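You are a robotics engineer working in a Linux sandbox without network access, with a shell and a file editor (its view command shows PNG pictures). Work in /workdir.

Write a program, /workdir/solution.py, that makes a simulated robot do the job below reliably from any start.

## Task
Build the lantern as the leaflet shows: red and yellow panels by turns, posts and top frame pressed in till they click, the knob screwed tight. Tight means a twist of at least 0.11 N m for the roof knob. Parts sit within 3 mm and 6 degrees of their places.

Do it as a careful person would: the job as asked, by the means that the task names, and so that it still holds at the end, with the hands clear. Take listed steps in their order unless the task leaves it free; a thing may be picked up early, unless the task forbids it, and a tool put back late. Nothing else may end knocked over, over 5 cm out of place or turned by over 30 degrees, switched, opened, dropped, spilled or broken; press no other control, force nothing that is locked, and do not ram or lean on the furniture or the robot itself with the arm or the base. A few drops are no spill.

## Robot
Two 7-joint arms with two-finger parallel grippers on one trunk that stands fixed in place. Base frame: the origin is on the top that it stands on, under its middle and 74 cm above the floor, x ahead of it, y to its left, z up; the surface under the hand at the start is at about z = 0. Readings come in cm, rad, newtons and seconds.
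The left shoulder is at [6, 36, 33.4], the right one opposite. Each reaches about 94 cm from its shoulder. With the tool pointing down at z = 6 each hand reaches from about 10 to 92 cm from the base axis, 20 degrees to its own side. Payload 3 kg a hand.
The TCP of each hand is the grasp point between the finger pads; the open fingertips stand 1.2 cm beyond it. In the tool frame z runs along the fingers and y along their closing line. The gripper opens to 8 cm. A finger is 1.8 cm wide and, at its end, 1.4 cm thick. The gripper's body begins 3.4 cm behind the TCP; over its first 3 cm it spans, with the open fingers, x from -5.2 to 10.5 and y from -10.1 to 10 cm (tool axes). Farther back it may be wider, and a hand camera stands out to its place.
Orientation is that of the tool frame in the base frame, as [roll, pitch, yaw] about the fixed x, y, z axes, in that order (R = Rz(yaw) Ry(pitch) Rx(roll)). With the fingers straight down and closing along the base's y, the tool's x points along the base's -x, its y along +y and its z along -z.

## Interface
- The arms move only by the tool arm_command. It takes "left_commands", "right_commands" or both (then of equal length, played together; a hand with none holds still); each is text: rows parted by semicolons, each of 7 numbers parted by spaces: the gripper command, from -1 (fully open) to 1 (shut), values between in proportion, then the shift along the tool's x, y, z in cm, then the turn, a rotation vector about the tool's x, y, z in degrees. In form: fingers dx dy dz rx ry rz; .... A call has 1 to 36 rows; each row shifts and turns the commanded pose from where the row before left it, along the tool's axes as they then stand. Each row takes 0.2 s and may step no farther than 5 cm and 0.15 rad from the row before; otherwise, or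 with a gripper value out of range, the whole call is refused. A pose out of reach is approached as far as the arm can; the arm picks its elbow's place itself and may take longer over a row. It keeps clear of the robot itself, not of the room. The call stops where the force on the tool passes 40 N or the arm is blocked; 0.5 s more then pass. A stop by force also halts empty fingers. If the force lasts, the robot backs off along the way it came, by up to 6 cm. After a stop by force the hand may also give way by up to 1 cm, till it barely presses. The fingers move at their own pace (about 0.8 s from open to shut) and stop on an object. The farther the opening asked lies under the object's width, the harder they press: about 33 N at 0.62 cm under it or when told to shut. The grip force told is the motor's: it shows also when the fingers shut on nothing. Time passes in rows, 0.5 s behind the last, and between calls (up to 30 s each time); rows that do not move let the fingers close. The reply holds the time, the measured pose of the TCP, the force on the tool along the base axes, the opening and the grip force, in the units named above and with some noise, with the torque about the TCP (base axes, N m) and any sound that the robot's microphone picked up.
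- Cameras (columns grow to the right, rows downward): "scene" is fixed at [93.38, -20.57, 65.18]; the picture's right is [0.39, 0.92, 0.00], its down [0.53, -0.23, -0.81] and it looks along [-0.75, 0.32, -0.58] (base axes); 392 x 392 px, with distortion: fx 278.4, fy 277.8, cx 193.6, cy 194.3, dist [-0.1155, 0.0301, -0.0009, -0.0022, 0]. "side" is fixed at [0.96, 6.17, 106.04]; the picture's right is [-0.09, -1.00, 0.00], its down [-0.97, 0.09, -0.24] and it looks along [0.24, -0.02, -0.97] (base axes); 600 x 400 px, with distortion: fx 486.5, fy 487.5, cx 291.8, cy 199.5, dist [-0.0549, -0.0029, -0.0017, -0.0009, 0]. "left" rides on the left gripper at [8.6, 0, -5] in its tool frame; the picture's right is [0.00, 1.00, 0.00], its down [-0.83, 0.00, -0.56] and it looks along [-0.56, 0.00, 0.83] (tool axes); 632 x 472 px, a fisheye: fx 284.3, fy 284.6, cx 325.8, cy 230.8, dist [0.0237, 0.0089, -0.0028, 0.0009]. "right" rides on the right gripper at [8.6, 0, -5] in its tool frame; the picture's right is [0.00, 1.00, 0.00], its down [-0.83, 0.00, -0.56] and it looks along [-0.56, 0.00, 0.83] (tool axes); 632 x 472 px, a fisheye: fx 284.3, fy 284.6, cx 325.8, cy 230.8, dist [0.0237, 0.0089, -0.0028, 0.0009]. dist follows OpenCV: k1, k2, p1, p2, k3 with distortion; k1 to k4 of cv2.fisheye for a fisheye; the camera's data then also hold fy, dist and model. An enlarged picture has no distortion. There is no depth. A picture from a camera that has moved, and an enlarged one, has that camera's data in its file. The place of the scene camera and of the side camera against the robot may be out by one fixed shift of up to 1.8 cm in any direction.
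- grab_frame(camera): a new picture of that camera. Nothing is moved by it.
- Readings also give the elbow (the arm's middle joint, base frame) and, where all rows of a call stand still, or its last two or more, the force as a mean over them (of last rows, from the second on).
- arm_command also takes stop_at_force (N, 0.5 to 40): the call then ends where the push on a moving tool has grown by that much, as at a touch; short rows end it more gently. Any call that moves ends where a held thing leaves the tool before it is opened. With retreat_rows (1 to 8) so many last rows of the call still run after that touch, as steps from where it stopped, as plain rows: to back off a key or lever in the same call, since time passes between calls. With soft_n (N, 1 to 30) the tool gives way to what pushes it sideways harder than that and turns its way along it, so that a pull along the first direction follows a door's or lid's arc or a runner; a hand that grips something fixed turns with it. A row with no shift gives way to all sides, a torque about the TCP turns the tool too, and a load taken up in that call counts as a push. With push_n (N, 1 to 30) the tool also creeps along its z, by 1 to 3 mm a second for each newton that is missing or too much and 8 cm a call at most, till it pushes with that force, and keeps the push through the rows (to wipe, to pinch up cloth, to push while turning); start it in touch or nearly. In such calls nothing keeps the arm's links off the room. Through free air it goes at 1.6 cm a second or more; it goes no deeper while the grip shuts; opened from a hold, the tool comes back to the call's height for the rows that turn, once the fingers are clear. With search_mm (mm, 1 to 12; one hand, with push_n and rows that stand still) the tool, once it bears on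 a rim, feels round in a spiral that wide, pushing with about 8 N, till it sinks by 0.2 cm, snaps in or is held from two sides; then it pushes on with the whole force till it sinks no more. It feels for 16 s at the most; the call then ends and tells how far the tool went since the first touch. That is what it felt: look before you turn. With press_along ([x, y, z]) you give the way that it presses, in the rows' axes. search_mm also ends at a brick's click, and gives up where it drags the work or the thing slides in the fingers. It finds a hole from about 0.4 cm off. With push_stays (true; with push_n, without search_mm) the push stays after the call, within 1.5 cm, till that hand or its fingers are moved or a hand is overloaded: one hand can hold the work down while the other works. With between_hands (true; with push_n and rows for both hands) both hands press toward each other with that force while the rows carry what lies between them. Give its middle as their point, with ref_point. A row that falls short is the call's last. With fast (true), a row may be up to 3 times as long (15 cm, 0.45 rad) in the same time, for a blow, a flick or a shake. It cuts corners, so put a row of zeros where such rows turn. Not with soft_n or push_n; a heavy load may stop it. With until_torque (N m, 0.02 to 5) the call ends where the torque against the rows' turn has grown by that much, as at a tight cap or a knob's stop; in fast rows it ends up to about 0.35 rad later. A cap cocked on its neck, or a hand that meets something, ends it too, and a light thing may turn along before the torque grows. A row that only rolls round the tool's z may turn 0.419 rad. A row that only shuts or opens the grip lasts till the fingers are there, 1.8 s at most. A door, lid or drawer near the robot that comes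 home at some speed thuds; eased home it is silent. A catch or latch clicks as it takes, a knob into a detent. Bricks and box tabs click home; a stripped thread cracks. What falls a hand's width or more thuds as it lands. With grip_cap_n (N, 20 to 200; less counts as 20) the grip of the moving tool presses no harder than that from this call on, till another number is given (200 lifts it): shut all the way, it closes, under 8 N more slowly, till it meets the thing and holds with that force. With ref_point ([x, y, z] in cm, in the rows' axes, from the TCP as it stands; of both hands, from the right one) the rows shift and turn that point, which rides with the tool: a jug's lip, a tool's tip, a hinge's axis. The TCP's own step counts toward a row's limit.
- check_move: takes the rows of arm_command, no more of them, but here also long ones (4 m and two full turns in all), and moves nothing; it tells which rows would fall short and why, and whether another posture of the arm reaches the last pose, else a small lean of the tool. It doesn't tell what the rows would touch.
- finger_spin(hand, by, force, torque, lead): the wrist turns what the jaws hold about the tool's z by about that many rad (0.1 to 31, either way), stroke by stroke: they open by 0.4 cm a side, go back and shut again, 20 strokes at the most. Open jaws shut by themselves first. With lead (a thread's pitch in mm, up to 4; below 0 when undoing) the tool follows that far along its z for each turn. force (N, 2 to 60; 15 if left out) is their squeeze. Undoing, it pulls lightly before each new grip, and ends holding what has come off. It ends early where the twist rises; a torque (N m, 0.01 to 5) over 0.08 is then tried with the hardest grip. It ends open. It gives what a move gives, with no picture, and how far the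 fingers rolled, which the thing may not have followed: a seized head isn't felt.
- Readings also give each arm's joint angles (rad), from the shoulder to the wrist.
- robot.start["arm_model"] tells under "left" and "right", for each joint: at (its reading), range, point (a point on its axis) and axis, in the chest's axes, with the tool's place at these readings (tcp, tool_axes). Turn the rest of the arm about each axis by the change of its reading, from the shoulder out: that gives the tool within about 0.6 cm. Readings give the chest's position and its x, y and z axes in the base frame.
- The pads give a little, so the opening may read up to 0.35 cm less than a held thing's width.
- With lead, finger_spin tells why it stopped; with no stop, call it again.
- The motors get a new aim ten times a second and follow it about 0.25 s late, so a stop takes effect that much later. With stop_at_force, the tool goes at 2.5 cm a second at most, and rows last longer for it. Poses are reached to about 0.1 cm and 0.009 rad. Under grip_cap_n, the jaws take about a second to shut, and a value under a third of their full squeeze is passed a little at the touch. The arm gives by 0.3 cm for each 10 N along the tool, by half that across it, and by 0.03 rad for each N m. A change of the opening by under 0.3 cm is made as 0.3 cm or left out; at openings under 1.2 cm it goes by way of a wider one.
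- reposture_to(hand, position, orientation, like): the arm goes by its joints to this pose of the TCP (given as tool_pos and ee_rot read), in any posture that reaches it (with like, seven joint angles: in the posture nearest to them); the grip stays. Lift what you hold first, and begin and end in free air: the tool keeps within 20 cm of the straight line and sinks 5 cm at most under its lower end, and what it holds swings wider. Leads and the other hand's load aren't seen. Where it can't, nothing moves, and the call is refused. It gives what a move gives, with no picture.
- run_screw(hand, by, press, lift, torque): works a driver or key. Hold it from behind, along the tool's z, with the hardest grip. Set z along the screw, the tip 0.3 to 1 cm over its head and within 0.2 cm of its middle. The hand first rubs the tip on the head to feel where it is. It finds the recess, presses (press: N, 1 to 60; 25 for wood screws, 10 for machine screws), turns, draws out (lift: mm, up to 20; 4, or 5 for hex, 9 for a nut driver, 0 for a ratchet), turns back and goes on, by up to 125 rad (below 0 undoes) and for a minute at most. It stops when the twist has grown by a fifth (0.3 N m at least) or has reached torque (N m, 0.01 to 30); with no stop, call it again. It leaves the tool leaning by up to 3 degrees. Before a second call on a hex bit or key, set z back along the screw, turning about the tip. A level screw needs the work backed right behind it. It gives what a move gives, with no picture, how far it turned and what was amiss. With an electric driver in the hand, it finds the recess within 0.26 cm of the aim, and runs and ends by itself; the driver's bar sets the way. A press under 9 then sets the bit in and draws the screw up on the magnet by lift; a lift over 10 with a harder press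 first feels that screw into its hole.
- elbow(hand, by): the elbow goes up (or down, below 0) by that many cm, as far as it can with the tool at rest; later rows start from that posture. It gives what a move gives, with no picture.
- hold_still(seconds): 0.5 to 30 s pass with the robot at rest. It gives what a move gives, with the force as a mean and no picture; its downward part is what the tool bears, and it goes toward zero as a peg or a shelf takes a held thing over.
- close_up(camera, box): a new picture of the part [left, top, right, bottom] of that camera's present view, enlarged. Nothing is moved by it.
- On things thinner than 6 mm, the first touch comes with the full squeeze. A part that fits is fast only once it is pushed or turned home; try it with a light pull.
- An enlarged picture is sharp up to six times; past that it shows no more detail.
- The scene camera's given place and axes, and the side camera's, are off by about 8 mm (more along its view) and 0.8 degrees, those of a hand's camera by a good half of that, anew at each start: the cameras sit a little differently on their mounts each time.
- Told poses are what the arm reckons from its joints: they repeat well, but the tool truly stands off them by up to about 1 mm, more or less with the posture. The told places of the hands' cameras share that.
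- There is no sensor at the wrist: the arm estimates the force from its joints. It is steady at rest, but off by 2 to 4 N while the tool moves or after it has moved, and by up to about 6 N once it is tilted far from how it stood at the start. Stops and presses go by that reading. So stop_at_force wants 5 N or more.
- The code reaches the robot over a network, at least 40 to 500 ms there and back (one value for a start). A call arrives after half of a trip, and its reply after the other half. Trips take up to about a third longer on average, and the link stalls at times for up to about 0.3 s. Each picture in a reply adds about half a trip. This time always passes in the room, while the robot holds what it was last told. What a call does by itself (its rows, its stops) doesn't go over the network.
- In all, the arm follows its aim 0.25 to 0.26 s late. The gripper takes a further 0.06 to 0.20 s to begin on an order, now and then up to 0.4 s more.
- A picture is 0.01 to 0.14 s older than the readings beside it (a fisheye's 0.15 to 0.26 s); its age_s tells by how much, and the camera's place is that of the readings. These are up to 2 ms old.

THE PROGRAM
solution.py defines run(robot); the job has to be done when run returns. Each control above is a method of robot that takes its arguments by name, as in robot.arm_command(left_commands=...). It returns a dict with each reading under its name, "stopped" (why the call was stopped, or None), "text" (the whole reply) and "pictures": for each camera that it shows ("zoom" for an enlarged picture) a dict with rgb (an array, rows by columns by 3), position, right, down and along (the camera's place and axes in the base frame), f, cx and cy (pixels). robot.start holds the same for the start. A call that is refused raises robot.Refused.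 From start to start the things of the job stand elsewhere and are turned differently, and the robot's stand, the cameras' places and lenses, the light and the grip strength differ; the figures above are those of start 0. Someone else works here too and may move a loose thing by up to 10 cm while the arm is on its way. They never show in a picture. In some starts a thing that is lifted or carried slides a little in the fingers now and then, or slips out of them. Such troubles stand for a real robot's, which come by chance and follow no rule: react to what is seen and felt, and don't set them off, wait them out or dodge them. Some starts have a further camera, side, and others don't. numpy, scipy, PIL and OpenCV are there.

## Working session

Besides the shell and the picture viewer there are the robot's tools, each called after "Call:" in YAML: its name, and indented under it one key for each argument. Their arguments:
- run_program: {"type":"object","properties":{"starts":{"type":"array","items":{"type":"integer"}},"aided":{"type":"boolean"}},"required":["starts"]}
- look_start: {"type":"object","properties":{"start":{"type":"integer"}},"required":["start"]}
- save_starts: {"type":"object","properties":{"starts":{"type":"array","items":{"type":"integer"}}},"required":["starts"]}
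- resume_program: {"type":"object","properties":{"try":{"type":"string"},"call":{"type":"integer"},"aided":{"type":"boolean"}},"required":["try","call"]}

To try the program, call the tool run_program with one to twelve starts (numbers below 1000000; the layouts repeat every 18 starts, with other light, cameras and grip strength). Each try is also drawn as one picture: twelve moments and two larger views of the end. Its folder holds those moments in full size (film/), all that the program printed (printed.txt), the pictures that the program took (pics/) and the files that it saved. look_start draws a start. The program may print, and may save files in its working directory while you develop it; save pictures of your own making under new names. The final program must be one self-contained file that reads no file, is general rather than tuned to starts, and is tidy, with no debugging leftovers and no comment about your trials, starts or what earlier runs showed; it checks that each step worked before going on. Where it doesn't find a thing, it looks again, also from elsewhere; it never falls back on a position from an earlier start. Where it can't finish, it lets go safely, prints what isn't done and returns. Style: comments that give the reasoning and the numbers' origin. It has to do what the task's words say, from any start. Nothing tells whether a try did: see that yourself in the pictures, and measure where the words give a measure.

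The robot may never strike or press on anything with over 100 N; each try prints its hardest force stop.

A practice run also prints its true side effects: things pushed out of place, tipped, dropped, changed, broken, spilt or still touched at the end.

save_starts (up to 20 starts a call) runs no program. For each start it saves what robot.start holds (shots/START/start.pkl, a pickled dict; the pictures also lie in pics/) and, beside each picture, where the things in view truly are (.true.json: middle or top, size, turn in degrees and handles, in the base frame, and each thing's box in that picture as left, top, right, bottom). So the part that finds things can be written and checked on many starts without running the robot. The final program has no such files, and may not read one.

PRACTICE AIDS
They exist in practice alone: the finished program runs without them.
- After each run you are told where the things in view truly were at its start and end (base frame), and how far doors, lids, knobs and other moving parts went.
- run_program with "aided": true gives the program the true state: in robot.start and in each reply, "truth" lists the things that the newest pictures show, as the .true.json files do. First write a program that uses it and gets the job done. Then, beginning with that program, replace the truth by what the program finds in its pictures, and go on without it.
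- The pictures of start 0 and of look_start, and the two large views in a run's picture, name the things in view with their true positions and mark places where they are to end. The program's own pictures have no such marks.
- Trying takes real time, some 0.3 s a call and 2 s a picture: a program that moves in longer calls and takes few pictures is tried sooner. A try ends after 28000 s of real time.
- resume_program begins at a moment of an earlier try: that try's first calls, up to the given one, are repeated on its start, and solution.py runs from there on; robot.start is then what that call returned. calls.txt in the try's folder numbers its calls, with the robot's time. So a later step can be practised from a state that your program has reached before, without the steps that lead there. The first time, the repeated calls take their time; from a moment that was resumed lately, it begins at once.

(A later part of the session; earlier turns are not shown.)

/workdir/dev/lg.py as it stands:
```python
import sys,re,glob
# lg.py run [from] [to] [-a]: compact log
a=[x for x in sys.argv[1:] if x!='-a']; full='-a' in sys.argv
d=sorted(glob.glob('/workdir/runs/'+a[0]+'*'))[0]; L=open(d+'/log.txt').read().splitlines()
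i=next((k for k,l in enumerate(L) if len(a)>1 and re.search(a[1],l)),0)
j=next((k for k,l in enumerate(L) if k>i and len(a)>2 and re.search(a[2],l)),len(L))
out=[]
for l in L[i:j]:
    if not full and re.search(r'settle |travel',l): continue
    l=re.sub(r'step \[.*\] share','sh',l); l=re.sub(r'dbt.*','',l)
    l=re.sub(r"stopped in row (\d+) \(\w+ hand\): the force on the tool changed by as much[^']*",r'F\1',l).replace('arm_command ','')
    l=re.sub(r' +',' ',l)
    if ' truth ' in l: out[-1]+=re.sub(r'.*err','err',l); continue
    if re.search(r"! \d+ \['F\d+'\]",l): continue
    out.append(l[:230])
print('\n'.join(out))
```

```bash
cd /workdir; python3 dev/lg.py 037_start107 "===== red" | cut -c1-200 | grep -v "way?" | head -70; ls runs/037_start107 | head -20; ls runs/037_start107/film
```

```text
 662 ===== red panel (36.21 30.58 0.60 T0.0 y90.3) 595.6 call 502
 664 twisted [-0.26 -0.789 1.159 2.585 0.422 1.126 1.695]
 668 UNTWIST right (42.02 -9.17 40.00 t0.2 h-162 y46) [ 0.63 -0.344 0.01 2.26 0.002 1.222 -0.164]
 668 WAY 2.9 right (36.21 30.58 9.50 t0.0 h-90 y90) -> (30.16 -0.83 10.13 t0.0 h-2 y155) True 0.3
 673 fit#55 red panel (36.12 30.55 0.60 T1.7 y90.4) sh 1.00 n50 
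 678 gripped red panel 0.23 [-0.002 0. -0.024]
 687 fit#56 red panel framed (32.03 2.79 16.29 T1.0 y156.2) sh 0.87 n40 
 689 fit#57 lantern (28.05 -5.51 0.00 T0.1 y35.5) sh 0.87 n721 
 702 touch -0.013 [0. 0.] [-0.055 0.038] [-2. 0.7 0.2]
 707 fit#58 red panel (30.21 -0.78 1.20 T1.4 y155.6) sh 0.70 n42 
 707 ===== red panel (23.62 30.50 0.60 T0.0 y90.3) 640.6 call 533
 711 WAY 11.2 right (23.62 30.50 10.20 t10.0 h0 y-180) -> (36.07 30.55 10.20 t10.0 h-180 y0) False 4.4
 715 fit#59 red panel (23.65 30.45 0.58 T0.8 y90.4) sh 0.85 n28 
 718 gripped red panel 4.38 [ 0.039 -0. -0.006]
 720 ! 544 ['stopped in row 4 (right hand): the held thing left the tool; the commanded pose is now the measured one']
 720 SETBACK the red panel slipped out
 720 ===== red panel (19.08 29.22 0.15 t90.0 h-180 y45) 655.6 call 544
 722 twisted [ 0.157 0.475 1.035 1.888 -0.267 1.086 -1.868]
 724 UNTWIST right (42.03 18.11 39.98 t0.2 h42 y64) [ 0.941 0.293 0.049 1.504 -0.014 1.349 -0.129]
 728 seek red panel (15.14 21.84 0.75 t90.0 h-138 y87) 0.886
 738 seek red panel (17.85 21.37 0.60 T0.0 y164.3) 0.69
 742 fit#60 red panel framed (15.76 21.27 1.62 t94.3 h-140 y177) sh 0.82 n121 
 742 fit#61 red panel framed (24.97 29.17 2.45 t86.1 h41 y-180) sh 0.99 n146 
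 742 identify red panel (24.97 29.17 2.45 t86.1 h41 y-180) 0.986 0.95 #61
 743 in the way yellow panel (40.41 30.60 0.60 T0.0 y90.3)
 748 WAY 9.7 left (40.41 30.60 10.20 t20.0 h0 y-180) -> (36.07 30.55 10.20 t20.0 h0 y-180) False 4.4
 755 fit#62 yellow panel (40.25 30.52 0.56 T1.8 y90.5) sh 1.00 n50 
 761 gripped yellow panel 4.38 [-0.007 -0. -0.037]
 765 fit#63 yellow panel framed (36.10 30.48 15.63 T0.3 y90.3) sh 0.88 n65 
 777 touch -0.111 [0. 0.] [-0.035 -0.015] [0.6 1.7 1.4]
 780 ===== red panel (24.97 29.17 2.45 t86.1 h41 y-180) 731.6 call 594
 787 seek red panel (24.69 29.62 0.75 t90.0 h40 y-95) 0.909
 802 seek red panel (24.57 29.81 0.75 t90.0 h41 y-94) 0.794
 806 fit#64 red panel framed (15.75 21.55 0.69 t90.2 h-138 y159) sh 0.57 n78 
 806 fit#65 red panel framed (25.05 29.83 0.80 t89.7 h42 y164) sh 0.58 n80 
 806 fit#66 red panel framed (24.04 29.40 0.77 t90.2 h42 y-46) sh 0.61 n89 
 806 fit#67 red panel framed (14.75 21.00 0.76 t90.0 h-138 y81) sh 0.55 n79 
 806 fit#68 red panel framed (24.78 29.04 2.31 t86.0 h40 y6) sh 0.84 n122 
 806 fit#69 red panel framed (15.46 21.18 1.26 t92.4 h-139 y26) sh 0.70 n104 
 806 identify red panel (24.78 29.04 2.31 t86.0 h40 y6) 0.841 0.962 #69
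 809 twisted [ 0.38 0.384 0.752 1.859 -0.024 1.11 -2.021]
 812 UNTWIST right (42.01 18.11 40.01 t0.2 h-108 y64) [ 0.922 0.288 0.073 1.511 -0.019 1.34 -0.127]
 813 in the way red panel (19.42 30.48 0.60 T0.0 y90.3)
 816 in the way yellow panel (27.82 30.53 0.60 T0.0 y90.3)
 821 WAY 32.0 left (27.82 30.53 9.50 t80.0 h-90 y-90) -> (46.00 54.40 2.20 t10.0 h90 y-90) False 0.3
 828 fit#70 yellow panel (27.53 30.34 0.60 T1.4 y90.6) sh 1.00 n50 
 833 gripped yellow panel 0.23 [-0.049 -0. -0.024]
 840 fit#71 yellow panel framed (45.93 45.52 17.15 t90.0 h-90 y90) sh 0.00 n0 
 857 fit#72 yellow panel framed (45.99 45.61 17.29 t89.4 h-89 y91) sh 0.84 n59 
 857 fit#73 yellow panel framed (46.00 45.68 17.39 t89.4 h-89 y91) sh 0.87 n61 
 857 fit#74 yellow panel framed (45.96 45.79 17.20 t89.6 h-90 y90) sh 0.89 n62 
 864 touch 0.057 [0. 0.] [-0.009 0.057] [ 2.6 -0.1 -0.6]
 868 ===== red panel (24.78 29.04 2.31 t86.0 h40 y6) 831.0 call 652
 873 seek red panel (24.56 30.01 0.75 t90.0 h44 y-91) 0.909
 876 twisted [-0.199 -0.178 1.159 2.372 -0.29 1.496 -0.552]
 879 UNTWIST left (42.03 11.40 40.04 t0.1 h120 y-43) [ 0.588 -0.384 0.009 2.297 0.003 1.227 -0.164]
 883 seek red panel (24.35 29.65 0.75 t90.0 h42 y-93) 0.816
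 887 fit#75 red panel framed (15.57 21.78 0.69 t90.2 h-138 y168) sh 0.68 n92 
 887 fit#76 red panel framed (24.06 29.37 0.80 t89.9 h42 y159) sh 0.71 n105 
 887 fit#77 red panel framed (23.90 29.29 0.74 t90.0 h42 y25) sh 0.73 n108 
 887 fit#78 red panel framed (14.89 21.10 0.76 t90.0 h-138 y-127) sh 0.62 n88 
 887 fit#79 red panel framed (23.88 29.24 0.74 t90.1 h42 y-99) sh 0.73 n106 
 887 fit#80 red panel framed (14.89 21.10 0.76 t90.0 h-138 y-129) sh 0.62 n88 
 887 fit#81 red panel framed (24.80 29.03 2.32 t86.0 h40 y-175) sh 0.93 n137 
 887 fit#82 red panel framed (15.58 21.16 1.54 t93.8 h-140 y-176) sh 0.82 n121 
 887 identify red panel (24.80 29.03 2.32 t86.0 h40 y-175) 0.926 0.958 #82
 894 in the way red panel (19.42 30.48 0.60 T0.0 y90.3)
 900 fit#83 red panel (19.09 30.42 0.60 T1.8 y90.4) sh 1.00 n50 
 909 WAY 18.8 right (18.74 30.42 11.60 t23.2 h0 y-180) -> (27.49 30.34 11.60 t25.0 h1 y-179) False 4.4
 919 fit#84 red panel (19.13 30.43 0.59 T2.0 y90.5) sh 1.00 n50 
calls.txt
cp0079.pkl
cp0125.pkl
cp0171.pkl
cp0204.pkl
cp0240.pkl
cp0264.pkl
cp0305.pkl
cp0344.pkl
cp0479.pkl
cp0502.pkl
cp0533.pkl
cp0544.pkl
cp0594.pkl
cp0652.pkl
cp0707.pkl
cp0758.pkl
cp0865.pkl
cp0922.pkl
cp0965.pkl
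00_0s.png
01_47s.png
02_103s.png
03_191s.png
04_300s.png
05_465s.png
06_671s.png
07_827s.png
08_1026s.png
09_1336s.png
10_1649s.png
11_2004s.png
```

View /workdir/runs/037_start107/fit061.jpg

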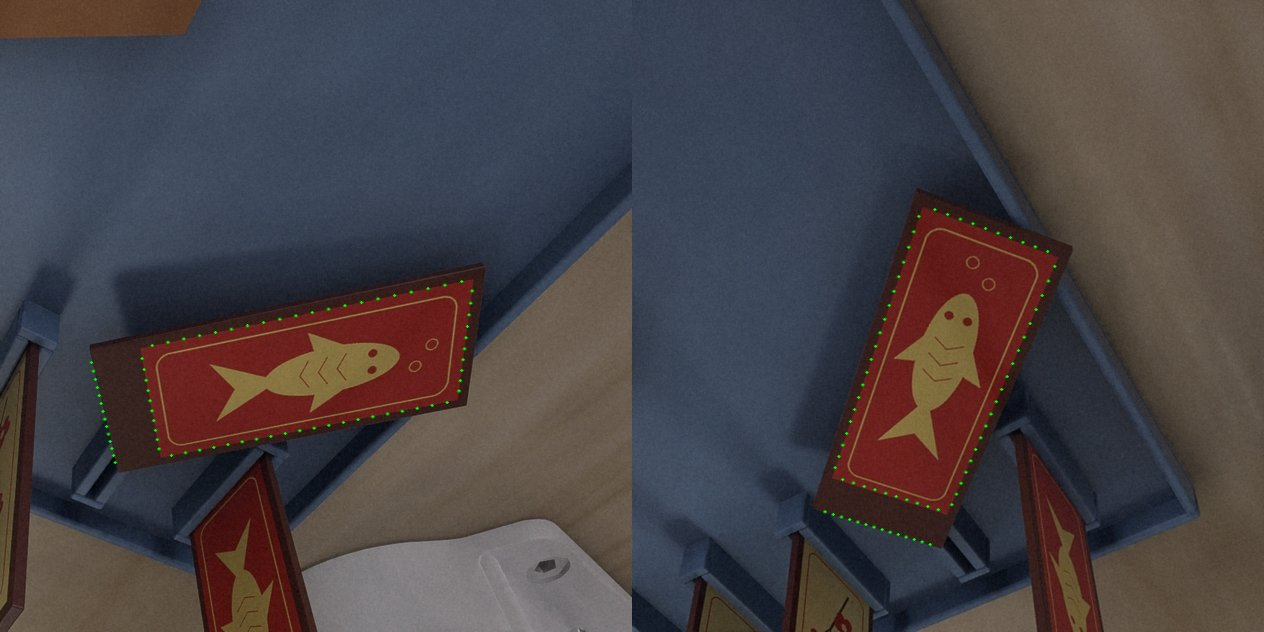

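```bash
cd /workdir; cat dev/cp.py; cat dev/t11.py; cat dev/harness.txt; cat /tmp/h2.py; nproc; free -g
```

```text
exec(open('/workdir/dev/t1.py').read())
import glob
K={k.name:k for k in (TRAY,LEAFLET,BASE,HOLDER,CANDLE,POST,RED,YELLOW,FRAME,ROOF,KNOB)}
class R: start=pickle.load(open('/workdir/shots/0/start.pkl','rb'))
def restore(run,call):
    cp=pickle.load(open('/workdir/runs/%s/cp%04d.pkl'%(run,call),'rb'))
    b=Builder(R()); t=b.table; b.link.readings.update(cp['readings'])
    k=dict(K); k['lantern']=Lantern(tuple((K[n],np.array(p)) for n,p in cp['parts']))
    for n,p,known,sd in cp['things']:
        t.things.append(Thing(k[n],np.array(p),known)); t.things[-1].set_down=sd
    t.lantern=t.of(k['lantern'])[0]; t.stands={K[n]:list(np.array(v)) for n,v in cp['stands'].items()}; t.stands[YELLOW]=t.stands[RED]
    t.racks=balls(np.vstack([*apply(np.array(t.stands[POST]),UP[None]),*apply(np.array(t.stands[RED]),lattice(range(-2,3),[0],[1]))]),0.7)
    for arm,(m,c,f,busy) in zip(b.arms,cp['arms']): arm.mount,arm.table,arm.fingers=np.array(m),np.array(c),f
    return b
# planner stress test: random fallen parts.  t11.py seed count kinds
exec(open('/workdir/dev/t8.py').read().split("if __name__")[0])
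import io,contextlib,time
rng=np.random.default_rng(int(sys.argv[1])); names=sys.argv[3].split(',')
for n in range(int(sys.argv[2])):
    l=int(rng.integers(18)); b=world(l); tb=b.table; kind={k.name[:3] if k is not HOLDER else 'hol':k for k in (HOLDER,CANDLE,POST,RED,YELLOW,KNOB)}[rng.choice(names)]
    done=False
    for k,seats in STEPS:
        stop=int(rng.integers(len(seats))) if k is kind else 99
        for i,s in enumerate(rng.permutation(np.array(seats))):
            th=max(tb.of(k),key=lambda t:t.pose[0,3])
            if i==stop: done=True; break
            tb.things.remove(th); tb.lantern.kind=Lantern((*tb.lantern.kind.parts,(k,s)))
        if done: break
    others=np.vstack([tb.spheres(th),tb.racks,MAST,PEDESTALS])
    while True:
        p=th.middle+(tb.lantern.middle-th.middle)*rng.random()+rng.normal(size=3)*5; p[2]=0; p[0]=max(p[0],18+4*rng.normal())
        rest=kind.rests[1] if kind is not HOLDER or rng.random()<0.4 else kind.twins[0]
        pose=shift(*p)@turn('z',rng.random()*360)@kind.centred(rest)
        pose=raised(pose,tb.floor(apply(pose,kind.spheres[:,:3])).max())
        for h in np.arange(0,2.5,0.1):
            if sphere_gap(moved_balls(raised(pose,h),kind.spheres),others)>-0.1: break
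        else: continue
        if h==0 or kind in (POST,RED,YELLOW): break
    th.pose=raised(pose,h); th.known=True; d=describe(th.pose)
    out=io.StringIO(); t=time.time(); _LOG=out
    with contextlib.redirect_stdout(out): dry(b,kind,seats)
    s=out.getvalue(); print('L%d'%l,kind.name,stop,d,'lantern',tb.lantern.pose[:2,3].round(),'moves',s.count('WAY'),'FAIL' if 'FAIL' in s else '','%.0fs'%(time.time()-t),flush=True)
    if 'FAIL' in s or s.count('WAY')>3 or '-v' in sys.argv: print('\n'.join('      '+r[:150] for r in s.splitlines()[:9]),flush=True)

_BASES = {0: [31.3, 5.1], 1: [41.2, 0.1], 2: [36.3, 0.5], 3: [33.5, -0.4], 4: [39.3, -10.6], 5: [38.5, -10.5], 6: [35.8, 0.6], 7: [33.1, -4.9], 8: [33.8, 6.5], 9: [27.5, 5.7], 10: [30.5, 4.4], 11: [36.5, 5.5], 12: [32.5, -0.9], 13: [39.4, -6.1], 14: [35.4, -10.0], 15: [36.5, -4.8], 16: [39.0, 0.0], 17: [27.8, -5.6]}
def _layout(robot):
    base = [o for o in robot.start["truth"] if "base" in o["name"]][0]["centre"]
    return min(_BASES, key=lambda l: length(np.array(base[:2]) - _BASES[l]))
_PLAN, _BUILDER = [], []
def _let_fall(arm, poses, part, width):
    rows = rows_through(poses, arm.fingers); k = int(part * (len(rows) - 1))
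    rows = rows[:k] + rows_through(poses[k:k + 3], 1 - min(8, width + 1.5) / 4)
    for j in range(0, len(rows), 36): arm.link.call("arm_command", **{f"{arm.name}_commands": ";".join(rows[j:j + 36])})
    arm.rest(); arm.set_width(0)
_travel = Planner.travel
def _dropping(self, arm, goal, load=None):
    if load and _PLAN and _PLAN[0][0] is load[0].kind and load[1].seat is not None and not (isinstance(_PLAN[0][1], float) and _PLAN[0][1] > 1):
        _, part = _PLAN.pop(0)
        if isinstance(part, tuple):
            note("FAKE MOVE", part)
            lantern = self.table.lantern; lantern.pose = shift(*part) @ lantern.pose
            _BUILDER[0].held = _BUILDER[0].held._replace(goal=lantern.pose @ load[1].seat)
            return _travel(self, arm, shift(*part) @ goal, load)
        if part > 0:
            _let_fall(arm, subdivided([arm.pose, *self.route(arm, goal, load)], 4.5, 7.5), part, load[1].width)
            note("FORCED DROP", load[0].kind.name, describe(arm.pose @ load[1].hold))
            raise Setback("forced")
    _travel(self, arm, goal, load)
Planner.travel = _dropping
_lower = Builder.lower
def _lowering(self, thing, offsets):
    way = self.held
    if _PLAN and _PLAN[0][0] is thing.kind and way.seat is not None and isinstance(_PLAN[0][1], float) and _PLAN[0][1] > 1:
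        _, part = _PLAN.pop(0); arm = way.arm; aimed = way.goal @ inverse(way.hold)
        poses = subdivided([arm.pose, raised(aimed, arm.pose[2, 3] - aimed[2, 3]), raised(aimed, thing.kind.fitting.depth + 0.5)], 1.5, 7.5)
        _let_fall(arm, poses, part - 1, way.width)
        note("FORCED DROP", thing.kind.name, describe(arm.pose @ way.hold))
        self.check_hold(thing)
    return _lower(self, thing, offsets)
Builder.lower = _lowering
_whole = run
def _drops(robot, plan, kinds=None):
    _PLAN[:] = plan
    b = Builder(robot); _BUILDER.append(b)
    try:
        b.survey()
        for kind in kinds or [kind for kind, seats in STEPS for _ in seats]:
            try: b.install(kind, dict(STEPS)[kind])
            except Unfinished as reason:
                print("Stopped", reason); note("STOPPED", reason)
                if b.held or not kinds: break
                for t in b.table.of(kind):
                    if not b.table.racked(t): t.kind = Blot(kind)
    except Unfinished as reason:
        print("Stopped", reason); note("STOPPED", reason)
    b.finish()

_BASES = {0: [31.3, 5.1], 1: [41.2, 0.1], 2: [36.3, 0.5], 3: [33.5, -0.4], 4: [39.3, -10.6], 5: [38.5, -10.5], 6: [35.8, 0.6], 7: [33.1, -4.9], 8: [33.8, 6.5], 9: [27.5, 5.7], 10: [30.5, 4.4], 11: [36.5, 5.5], 12: [32.5, -0.9], 13: [39.4, -6.1], 14: [35.4, -10.0], 15: [36.5, -4.8], 16: [39.0, 0.0], 17: [27.8, -5.6]}
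def _layout(robot):
    base = [o for o in robot.start["truth"] if "base" in o["name"]][0]["centre"]
    return min(_BASES, key=lambda l: length(np.array(base[:2]) - _BASES[l]))
_PLAN, _BUILDER = [], []
def _let_fall(arm, poses, part, width):
    rows = rows_through(poses, arm.fingers); k = int(part * (len(rows) - 1))
    rows = rows[:k] + rows_through(poses[k:k + 3], 1 - min(8, width + 1.5) / 4)
    for j in range(0, len(rows), 36): arm.link.call("arm_command", **{f"{arm.name}_commands": ";".join(rows[j:j + 36])})
    arm.rest(); arm.set_width(0)
_travel = Planner.travel
def _dropping(self, arm, goal, load=None):
    if load and _PLAN and _PLAN[0][0] is load[0].kind and load[1].seat is not None and not (isinstance(_PLAN[0][1], float) and _PLAN[0][1] > 1):
        _, part = _PLAN.pop(0)
        if isinstance(part, tuple):
            note("FAKE MOVE", part)
            lantern = self.table.lantern; lantern.pose = shift(*part) @ lantern.pose
            _BUILDER[0].held = _BUILDER[0].held._replace(goal=lantern.pose @ load[1].seat)
            return _travel(self, arm, shift(*part) @ goal, load)
        if part > 0:
            _let_fall(arm, subdivided([arm.pose, *self.route(arm, goal, load)], 4.5, 7.5), part, load[1].width)
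            note("FORCED DROP", load[0].kind.name, describe(arm.pose @ load[1].hold))
            raise Setback("forced")
    _travel(self, arm, goal, load)
Planner.travel = _dropping
_lower = Builder.lower
def _lowering(self, thing, offsets):
    way = self.held
    if _PLAN and _PLAN[0][0] is thing.kind and way.seat is not None and isinstance(_PLAN[0][1], float) and _PLAN[0][1] > 1:
        _, part = _PLAN.pop(0); arm = way.arm; aimed = way.goal @ inverse(way.hold)
        poses = subdivided([arm.pose, raised(aimed, arm.pose[2, 3] - aimed[2, 3]), raised(aimed, thing.kind.fitting.depth + 0.5)], 1.5, 7.5)
        _let_fall(arm, poses, part - 1, way.width)
        note("FORCED DROP", thing.kind.name, describe(arm.pose @ way.hold))
        self.check_hold(thing)
    return _lower(self, thing, offsets)
Builder.lower = _lowering
_whole = run
def _drops(robot, plan, kinds=None):
    _PLAN[:] = plan
    b = Builder(robot); _BUILDER.append(b)
    try:
        b.survey()
        for kind in kinds or [kind for kind, seats in STEPS for _ in seats]:
            try: b.install(kind, dict(STEPS)[kind])
            except Unfinished as reason:
                print("Stopped", reason); note("STOPPED", reason)
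                if b.held or not kinds: break
                for t in b.table.of(kind):
                    if not b.table.racked(t): t.kind = Blot(kind)
    except Unfinished as reason:
        print("Stopped", reason); note("STOPPED", reason)
    b.finish()
def run(robot):
    l = _layout(robot); note("layout", l)
    if l == 4: _drops(robot, [(HOLDER, 0.5), (HOLDER, 1.3), (CANDLE, 0.6), (CANDLE, 0.8), (CANDLE, 1.5), (POST, (5, -4, 0))], [HOLDER, CANDLE, POST])
    elif l == 5: _drops(robot, [(RED, 0.55), (YELLOW, 0.7), (RED, 0.4), (YELLOW, 0.9)], [RED, YELLOW, RED, YELLOW])
    elif l == 15: _drops(robot, [(POST, 0.3), (POST, 0.7), (POST, 0.9), (POST, 1.4), (POST, 0.5)], [POST] * 5)
    else: _drops(robot, [(RED, 0.8), (FRAME, 0.7), (FRAME, 1.6), (ROOF, 0.6), (ROOF, 1.6), (KNOB, 0.9)])
2
               total        used        free      shared  buff/cache   available
Mem:               3           0           3           0           0           3
Swap:              0           0           0
```

```bash
cd /workdir; for d in runs/02[5-9]_* runs/03*_*; do [ -f $d/log.txt ] || continue; n=$(grep -c "gripped" $d/log.txt); f=$(grep -c "FORCED" $d/log.txt); echo "$d grips=$n forced=$f"; grep -B3 -A1 "SETBACK.*slipped" $d/log.txt | grep -E "gripped|=====|left the tool|FORCED" | cut -c1-130 | sed 's/^/       /'; done
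```

```text
runs/026_start0 grips=0 forced=0
runs/026_start16 grips=9 forced=0
runs/027_start0 grips=0 forced=0
runs/028_start0 grips=0 forced=0
runs/029_start16 grips=10 forced=0
runs/030_start16 grips=1 forced=0
runs/031_start36 grips=1 forced=0
runs/031_start45 grips=11 forced=0
runs/031_start50 grips=9 forced=0
        617    ! 363 arm_command ['stopped in row 3 (left hand): the held thing left the tool; the commanded pose is now the measured one
        617 ===== red panel (24.74 -9.58 0.15 t90.0 h-180 y45) 560.6 call 363
runs/031_start52 grips=2 forced=0
        129 gripped candle holder 4.44 [0.031 0.    0.002]
        132    ! 89 arm_command ['heard: thud', 'stopped in row 7 (left hand): the held thing left the tool; the commanded pose is now th
        132 travel left (38.97 0.01 7.30 t0.0 h-135 y45) [ 12.539   2.608 -18.728   0.002  -0.01   -2.745] stopped in row 7 (left hand): 
        132 ===== candle holder (25.06 -2.60 2.25 t90.0 h-180 y0) 135.2 call 89
runs/032_start36 grips=1 forced=0
runs/032_start45 grips=20 forced=0
runs/032_start50 grips=19 forced=0
runs/032_start52 grips=19 forced=0
        748 gripped top frame 2.11 [ 0.029 -0.    -0.04 ]
        750    ! 542 arm_command ['stopped in row 5 (left hand): the held thing left the tool; the commanded pose is now the measured one
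        750 travel left (28.20 10.55 21.09 t0.1 h147 y46) [-10.252  -6.582   7.173  -0.001   0.001  -0.011] stopped in row 5 (left hand):
        750 ===== top frame (38.44 17.11 0.00 T0.0 y0.0) 763.5 call 542
runs/032_start57 grips=31 forced=0
runs/032_start60 grips=30 forced=0
       1113 ===== knob (29.37 30.00 1.28 t90.0 h-180 y0) 1071.0 call 726
       2124 gripped knob 2.47 [-0.044  0.    -0.034]
       2126    ! 1214 arm_command ['stopped in row 2 (right hand): the held thing left the tool; the commanded pose is now the measured o
runs/032_start65 grips=1 forced=0
runs/032_start71 grips=22 forced=0
runs/033_start1 grips=0 forced=0
runs/033_start2 grips=0 forced=0
runs/033_start3 grips=0 forced=0
runs/033_start4 grips=0 forced=0
runs/034_start37 grips=0 forced=0
runs/034_start38 grips=0 forced=0
runs/034_start40 grips=7 forced=3
        119 gripped candle holder 4.4 [ 0.066  0.    -0.097]
        122 FORCED DROP candle holder (35.66 -8.78 5.83 T0.5 y4.6)
        126 ===== candle holder (37.90 -10.54 2.25 t90.0 h-180 y0) 164.3 call 101
        238 gripped candle 3.53 [-0.069  0.     0.025]
        240 FORCED DROP candle (33.77 5.86 6.15 T0.2 y15.6)
        244 ===== candle (36.43 -10.64 1.80 t90.0 h-180 y0) 317.4 call 202
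        310 gripped post 1.18 [ 0.005 -0.    -0.034]
        314 FORCED DROP post (46.76 -31.71 6.03 T0.3 y29.5)
        319 ===== post (38.45 -13.58 0.60 t90.0 h-180 y0) 412.8 call 269
runs/034_start41 grips=1 forced=1
        103 gripped red panel 0.25 [ 0.    -0.     0.008]
        106 FORCED DROP red panel (40.39 13.72 9.79 T1.0 y88.8)
        111 ===== red panel (23.95 -10.38 0.15 t90.0 h-180 y45) 161.2 call 87
runs/034_start43 grips=21 forced=0
        114 gripped candle holder 4.43 [-0.003  0.     0.001]
        116    ! 92 arm_command ['stopped in row 5 (left hand): the held thing left the tool; the commanded pose is now the measured one'
        116 travel left (33.16 -4.83 7.70 t50.0 h32 y32) [  9.815 -47.753 -12.097   0.      0.002   0.108] stopped in row 5 (left hand): 
        116 ===== candle holder (21.95 42.92 2.25 t90.0 h-180 y0) 161.0 call 92
runs/034_start44 grips=10 forced=0
        553    ! 403 arm_command ['heard: thud, thud', 'stopped in row 1 (left hand): the held thing left the tool; the commanded pose is
        553 travel left (24.76 6.68 26.51 t30.0 h-91 y-91) [-17.253 -34.065 -13.456  -0.023  -0.003   3.122] stopped in row 1 (left hand)
        553 ===== red panel (36.57 40.75 0.15 t90.0 h-180 y45) 555.0 call 403
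runs/034_start46 grips=24 forced=0
runs/034_start48 grips=19 forced=0
runs/034_start49 grips=19 forced=0
runs/034_start51 grips=2 forced=1
        108 gripped post 1.17 [-0.048 -0.     0.012]
        111 FORCED DROP post (44.15 -30.76 6.09 T0.1 y162.5)
        120 ===== post (25.53 -1.08 0.60 t90.0 h-180 y0) 157.0 call 90
runs/035_start54 grips=22 forced=0
runs/035_start64 grips=20 forced=0
runs/035_start83 grips=17 forced=0
        119 gripped candle holder 4.39 [ 0.029 -0.     0.001]
        120    ! 106 arm_command ['stopped in row 4 (right hand): the held thing left the tool; the commanded pose is now the measured on
        120 travel right (36.57 5.48 7.30 t0.0 h33 y-147) [10.807 -7.846 -1.019  0.019 -0.     2.565] stopped in row 4 (right hand): the 
        120 ===== candle holder (24.33 13.30 2.25 t90.0 h-180 y0) 197.8 call 106
        851 gripped yellow panel 0.24 [-0.079  0.     0.026]
        855    ! 701 arm_command ['heard: thud', 'stopped in row 15 (left hand): the held thing left the tool; the commanded pose is now 
        855 travel left (27.35 5.14 25.13 t0.1 h-90 y-88) [-10.575 -20.393   2.988  -0.015  -0.004  -1.789] stopped in row 15 (left hand)
        855 ===== yellow panel (32.45 25.57 0.15 t90.0 h-180 y45) 1229.7 call 701
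runs/035_start89 grips=26 forced=0
        702 gripped red panel 4.39 [ 0.028  0.    -0.056]
        703    ! 628 arm_command ['stopped in row 4 (right hand): the held thing left the tool; the commanded pose is now the measured on
        703 travel right (35.90 30.51 25.85 t20.0 h0 y-180) [13.907  0.279  5.344 -0.004 -0.021  0.004] stopped in row 4 (right hand): th
        703 ===== red panel (16.44 30.25 0.15 t90.0 h-180 y45) 851.9 call 628
runs/036_start56 grips=31 forced=6
        376 FORCED DROP red panel (29.56 -0.10 16.40 T0.1 y93.7)
        376 ===== red panel (24.06 -0.09 0.15 t90.0 h-180 y45) 530.8 call 373
        499 gripped red panel 4.32 [0.01  0.    0.076]
        501    ! 467 arm_command ['stopped in row 4 (left hand): the held thing left the tool; the commanded pose is now the measured one
        501 travel left (46.87 35.51 23.94 t45.0 h-0 y180) [22.802 27.512  7.214  1.555  0.945  1.547] stopped in row 4 (left hand): the 
        501 ===== red panel (17.26 5.46 0.15 t90.0 h-180 y45) 656.7 call 467
       1030 gripped top frame 2.11 [0.015 0.    0.007]
       1035 FORCED DROP top frame (36.29 15.99 16.06 T0.2 y-20.7)
       1035 ===== top frame (36.29 15.99 0.00 T0.0 y0.0) 1200.7 call 849
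       1072 FORCED DROP top frame (38.07 2.24 17.46 T0.3 y-147.8)
       1072 ===== top frame (38.07 2.24 0.00 T0.0 y0.0) 1238.4 call 878
       1155 gripped roof 2.94 [-0.031  0.     0.002]
       1162 FORCED DROP roof (41.74 -0.48 22.52 T0.3 y-118.8)
       1162 ===== roof (41.74 -0.48 0.00 T0.0 y0.0) 1335.0 call 942
       1252 FORCED DROP roof (35.19 -0.84 23.09 T0.5 y106.7)
       1252 ===== roof (35.19 -0.84 0.00 T0.0 y0.0) 1420.8 call 999
       1554 gripped knob 2.5 [-0.008 -0.    -0.028]
       1564 FORCED DROP knob (36.17 1.80 21.00 T0.2 y128.2)
       1564 ===== knob (34.93 1.80 1.28 t90.0 h-180 y0) 1722.0 call 1184
runs/036_start58 grips=10 forced=5
        109 gripped candle holder 4.38 [ 0.025 -0.     0.054]
        112 FORCED DROP candle holder (35.64 -8.91 5.76 T0.2 y-10.8)
        112 ===== candle holder (34.24 -8.92 2.25 t90.0 h-180 y0) 187.6 call 103
        240 FORCED DROP candle holder (45.71 -8.72 3.85 T0.2 y75.8)
        240 ===== candle holder (44.31 -8.72 2.25 t90.0 h-180 y0) 402.6 call 220
        374 gripped candle 3.53 [-0.063 -0.    -0.05 ]
        379 FORCED DROP candle (39.26 0.74 6.45 T0.3 y-55.2)
        379 ===== candle (36.34 0.73 1.80 t90.0 h-180 y0) 598.2 call 325
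        499 gripped candle 3.5 [-0.032  0.     0.064]
        506 FORCED DROP candle (43.55 -8.68 6.69 T0.2 y103.1)
        506 ===== candle (40.61 -8.67 1.80 t90.0 h-180 y0) 746.4 call 405
        582 FORCED DROP candle (45.67 -8.81 12.51 T0.2 y-58.7)
        582 ===== candle (42.75 -8.80 1.80 t90.0 h-180 y0) 832.3 call 451
runs/036_start59 grips=5 forced=3
         85 gripped red panel 0.24 [-0.069 -0.    -0.044]
         88 FORCED DROP red panel (37.34 4.66 12.29 T0.3 y88.9)
         88 ===== red panel (31.87 4.66 0.15 t90.0 h-180 y45) 159.1 call 84
        155 gripped yellow panel 0.24 [-0.044  0.     0.013]
        159 FORCED DROP yellow panel (37.75 4.00 14.07 T0.5 y-177.7)
        159 ===== yellow panel (32.20 4.00 0.15 t90.0 h-180 y45) 280.4 call 146
        232 gripped red panel 0.24 [-0.008  0.     0.004]
        235 FORCED DROP red panel (35.37 12.69 8.52 T0.8 y104.0)
        235 ===== red panel (29.80 12.71 0.15 t90.0 h-180 y45) 413.6 call 219
runs/036_start69 grips=4 forced=2
        151 gripped post 1.16 [ 0.023 -0.     0.018]
        154 FORCED DROP post (43.80 -29.97 6.08 T0.1 y168.9)
        154 ===== post (37.62 -29.96 0.60 t90.0 h-180 y0) 284.6 call 180
        221 gripped post 1.12 [-0.008  0.     0.023]
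        227 FORCED DROP post (43.87 -15.37 15.90 T35.8 y150.5)
        227 ===== post (36.28 -12.03 0.60 t90.0 h-180 y0) 408.6 call 262
runs/037_start100 grips=15 forced=0
runs/037_start101 grips=19 forced=0
runs/037_start104 grips=19 forced=0
runs/037_start105 grips=18 forced=0
runs/037_start107 grips=25 forced=0
        718 gripped red panel 4.38 [ 0.039 -0.    -0.006]
        720    ! 544 arm_command ['stopped in row 4 (right hand): the held thing left the tool; the commanded pose is now the measured on
        720 travel right (36.11 30.55 25.20 t10.0 h-180 y0) [11.523  1.34   3.538  0.02  -0.002  3.138] stopped in row 4 (right hand): th
        720 ===== red panel (19.08 29.22 0.15 t90.0 h-180 y45) 655.6 call 544
       1973    ! 1461 arm_command ['stopped in row 2 (right hand): the held thing left the tool; the commanded pose is now the measured o
       1973 ===== red panel (25.09 29.03 2.49 t85.8 h40 y-169) 1933.5 call 1461
runs/037_start108 grips=27 forced=0
       1822 gripped knob 2.48 [-0.029  0.     0.03 ]
       1824    ! 1339 arm_command ['stopped in row 3 (left hand): the held thing left the tool; the commanded pose is now the measured on
       1824 travel left (40.56 53.86 4.56 t55.0 h15 y15) [23.339 73.977 -8.491  1.125  0.838  1.56 ] stopped in row 3 (left hand): the he
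       1824 ===== knob (15.93 -20.36 1.28 t90.0 h-180 y0) 1931.0 call 1339
```

```bash
cd /workdir; awk '$1>=919' runs/037_start107/log.txt | grep -v -E "settle|fit#|way\?|seek|blot" | cut -c1-210 | awk 'NR<=75'; which gcc cc g++ tcc clang; python3 -c "import numba" 2>&1 | tail -1
```

```text
 925 gripped red panel 4.38 [ 0.018 -0.     0.031]
 930 travel right (27.49 30.34 26.63 t25.0 h1 y-179) [ 0.05  -0.027 -0.056  0.001  0.001 -0.006] None via z27
 941    ! 704 arm_command ['stopped in row 1 (right hand): the force on the tool changed by as much as was asked; the commanded pose now l']
 941  touch -0.024 [0. 0.] [0.076 0.005] [-1.6  0.9 -1.1]
 944 ===== red panel (27.49 30.34 0.60 T0.0 y90.6) 915.2 call 707
 946 twisted [ 0.033  0.752  1.21   1.761 -0.298  1.272 -1.84 ]
 947 UNTWIST right (32.09 17.96 40.06 t25.4 h1 y-179) [ 0.021  0.641  1.316  1.529 -0.188  1.559 -1.819]
 947 WAY 2.7 right (27.49 30.34 9.50 t0.0 h-89 y91) -> (31.06 -9.75 10.10 t0.1 h-141 y-144) True 0.3
 948 twisted [ 0.021  0.641  1.316  1.529 -0.188  1.559 -1.819]
 950 UNTWIST right (41.99 18.00 40.04 t0.0 h-26 y64) [ 0.96   0.286  0.026  1.511 -0.009  1.344 -0.131]
 952 travel right (32.49 30.39 16.50 t0.0 h-89 y91) [-0.047 -0.007 -0.012  0.002  0.     0.003] None via z40
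 960 gripped red panel 0.23 [ 0.013 -0.     0.055]
 968 travel right (33.37 -13.02 25.16 t0.1 h-141 y-144) [-0.115 -0.097 -0.085  0.001  0.005 -0.003] None via z26
 988    ! 738 arm_command ['stopped in row 1 (right hand): the force on the tool changed by as much as was asked; the commanded pose now l']
 988  touch -0.026 [0. 0.] [ 0.056 -0.007] [-1.9  1.   1.3]
 994   LEANS
1009 ===== red panel (24.80 29.03 2.32 t86.0 h40 y-175) 984.2 call 758
1014 travel right (20.65 20.44 21.04 t15.0 h-90 y90) [ 0.041  0.001 -0.14  -0.001  0.002  0.001] None via z26
1019 twisted [ 0.321  0.197  0.792  2.162 -0.019  0.607 -0.469]
1022 UNTWIST right (41.98 18.02 40.00 t0.2 h154 y64) [ 0.956  0.286  0.031  1.515 -0.012  1.342 -0.133]
1024 travel right (25.24 26.07 19.68 t15.0 h-0 y180) [ 0.071 -0.021 -0.177 -0.002 -0.003  0.003] None via z40
1029 identify red panel (15.73 21.23 1.62 t94.3 h-139 y177) 0.818 0.956 #92
1042 in the way yellow panel (32.02 30.55 0.60 T0.0 y90.3)
1045 WAY 10.8 right (32.02 30.55 9.50 t0.0 h-90 y90) -> (27.71 30.37 9.50 t0.0 h-89 y91) False 0.3
1049 travel right (37.01 30.58 16.50 t0.0 h-90 y90) [-0.195 -0.037 -0.03  -0.     0.001 -0.001] None via z38
1055 gripped yellow panel 0.23 [ 0.038  0.    -0.013]
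1057    ! 800 arm_command ['right hand out of reach, approached as far as the arm can: row 5 (row 5: the arm would meet the other arm; sho']
1060    ! 803 arm_command ['right hand out of reach, approached as far as the arm can: row 1 (row 1: the arm would meet the other arm; sho']
1061    ! 804 arm_command ['right hand out of reach, approached as far as the arm can: row 1 (row 1: the arm would meet the other arm; sho']
1062    ! 805 arm_command ['right hand out of reach, approached as far as the arm can: row 1 (row 1: the arm would meet the other arm; sho']
1063    ! 806 arm_command ['right hand out of reach, approached as far as the arm can: row 1 (row 1: the arm would meet the other arm; sho']
1064    ! 807 arm_command ['right hand out of reach, approached as far as the arm can: row 1 (row 1: the arm would meet the other arm; sho']
1065    ! 808 arm_command ['right hand out of reach, approached as far as the arm can: row 1 (row 1: the arm would meet the other arm; sho']
1065  touch 14.855 [0. 0.] [3.396 0.031] [-1.5 -0.5 -0.7]
1066    ! 809 arm_command ['right hand out of reach, approached as far as the arm can: row 2 (row 2: the arm would meet the other arm; sho']
1075 travel left (43.14 50.94 34.98 t65.0 h60 y60) [ 0.041 -0.036 -0.05   0.003  0.004 -0.003] None via z38
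1081    ! 821 arm_command ['right hand out of reach, approached as far as the arm can: row 1 (row 1: the arm would meet the other arm; sho']
1082    ! 822 arm_command ['right hand out of reach, approached as far as the arm can: row 1 (row 1: the arm would meet the other arm; sho']
1083    ! 823 arm_command ['right hand out of reach, approached as far as the arm can: row 1 (row 1: the arm would meet the other arm; sho']
1084    ! 824 arm_command ['right hand out of reach, approached as far as the arm can: row 1 (row 1: the arm would meet the other arm; sho']
1085    ! 825 arm_command ['right hand out of reach, approached as far as the arm can: row 1 (row 1: the arm would meet the other arm; sho']
1086    ! 826 arm_command ['right hand out of reach, approached as far as the arm can: row 1 (row 1: the arm would meet the other arm; sho']
1086  touch 14.92 [0. 0.] [3.411 0.091] [-0.9 -0.9 -0.9]
1087    ! 827 arm_command ['right hand out of reach, approached as far as the arm can: row 2 (row 2: the arm would meet the other arm; sho']
1091    ! 830 arm_command ['right hand out of reach, approached as far as the arm can: row 1 (row 1: the arm would meet the other arm; sho']
1092    ! 831 arm_command ['right hand out of reach, approached as far as the arm can: row 1 (row 1: the arm would meet the other arm; sho']
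1092    ! 832 arm_command ['right hand out of reach, approached as far as the arm can: row 1 (row 1: the arm would meet the other arm; sho']
1093    ! 833 arm_command ['right hand out of reach, approached as far as the arm can: row 1 (row 1: the arm would meet the other arm; sho']
1094    ! 834 arm_command ['right hand out of reach, approached as far as the arm can: row 1 (row 1: the arm would meet the other arm; sho']
1095    ! 835 arm_command ['right hand out of reach, approached as far as the arm can: row 1 (row 1: the arm would meet the other arm; sho']
1095  touch 15.01 [0.15 0.  ] [ 3.393 -0.076] [-0.6 -0.3 -1.4]
1095    ! 836 arm_command ['right hand out of reach, approached as far as the arm can: row 2 (row 2: the arm would meet the other arm; sho']
1103 travel left (43.10 50.96 35.01 t65.0 h60 y60) [ 0.112  0.058  0.227 -0.    -0.004  0.004] None via z38
1111    ! 848 arm_command ['right hand out of reach, approached as far as the arm can: row 1 (row 1: the arm would meet the other arm; sho']
1112    ! 849 arm_command ['right hand out of reach, approached as far as the arm can: row 1 (row 1: the arm would meet the other arm; sho']
1113    ! 850 arm_command ['right hand out of reach, approached as far as the arm can: row 1 (row 1: the arm would meet the other arm; sho']
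1114    ! 851 arm_command ['right hand out of reach, approached as far as the arm can: row 1 (row 1: the arm would meet the other arm; sho']
1115    ! 852 arm_command ['right hand out of reach, approached as far as the arm can: row 1 (row 1: the arm would meet the other arm; sho']
1117    ! 853 arm_command ['right hand out of reach, approached as far as the arm can: row 1 (row 1: the arm would meet the other arm; sho']
1117  touch 15.019 [-0.15  0.  ] [3.408 0.234] [-1.3  0.9 -1.4]
1117 SETBACK the yellow panel doesn't go in
1132    ! 861 arm_command ['stopped in row 1 (right hand): the force on the tool changed by as much as was asked; the commanded pose now l']
1132  touch -0.054 [0. 0.] [0.002 0.02 ] [ 0.8  1.1 -1.1]
1137 ===== red panel (15.73 21.23 1.62 t94.3 h-139 y177) 1104.5 call 865
1137 twisted [ 0.6    0.869  0.815  1.489 -0.719  1.079 -0.002]
1140 UNTWIST right (42.06 18.14 40.04 t0.2 h36 y64) [ 0.956  0.295  0.033  1.501 -0.009  1.351 -0.134]
1142 travel right (19.93 19.77 21.12 t15.0 h-90 y90) [-0.078 -0.041  0.065 -0.001  0.005  0.002] None via z40
1150 travel right (25.68 26.32 19.75 t15.0 h-0 y180) [ 0.009 -0.055 -0.046 -0.002 -0.001  0.002] None via z26
1155 identify red panel (24.97 29.14 2.43 t85.9 h41 y1) 0.892 0.961 #106
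1162 in the way yellow panel (31.92 30.48 0.60 T1.9 y90.8)
1169 travel right (31.68 30.51 25.91 t0.0 h-0 y180) [-0.013  0.106  0.495  0.006  0.    -0.002] None via z38
1171 twisted [ 0.688  0.702  0.703  1.417 -0.466  1.196 -1.698]
1173 UNTWIST right (42.01 18.00 40.02 t0.3 h-74 y64) [ 0.918  0.286  0.075  1.515 -0.017  1.339 -0.126]
1175 WAY 15.5 right (31.59 30.41 9.49 t2.0 h-177 y-89) -> (27.71 30.37 9.50 t0.0 h90 y-89) False 0.3
1179 travel right (36.47 30.46 16.49 t2.0 h-177 y-89) [-0.073  0.134  0.065  0.006  0.003 -0.003] None via z40
ModuleNotFoundError: No module named 'numba'which: no gcc in (/usr/local/sbin:/usr/local/bin:/usr/sbin:/usr/bin:/sbin:/bin)
which: no cc in (/usr/local/sbin:/usr/local/bin:/usr/sbin:/usr/bin:/sbin:/bin)
which: no g++ in (/usr/local/sbin:/usr/local/bin:/usr/sbin:/usr/bin:/sbin:/bin)
which: no tcc in (/usr/local/sbin:/usr/local/bin:/usr/sbin:/usr/bin:/sbin:/bin)
which: no clang in (/usr/local/sbin:/usr/local/bin:/usr/sbin:/usr/bin:/sbin:/bin)
```

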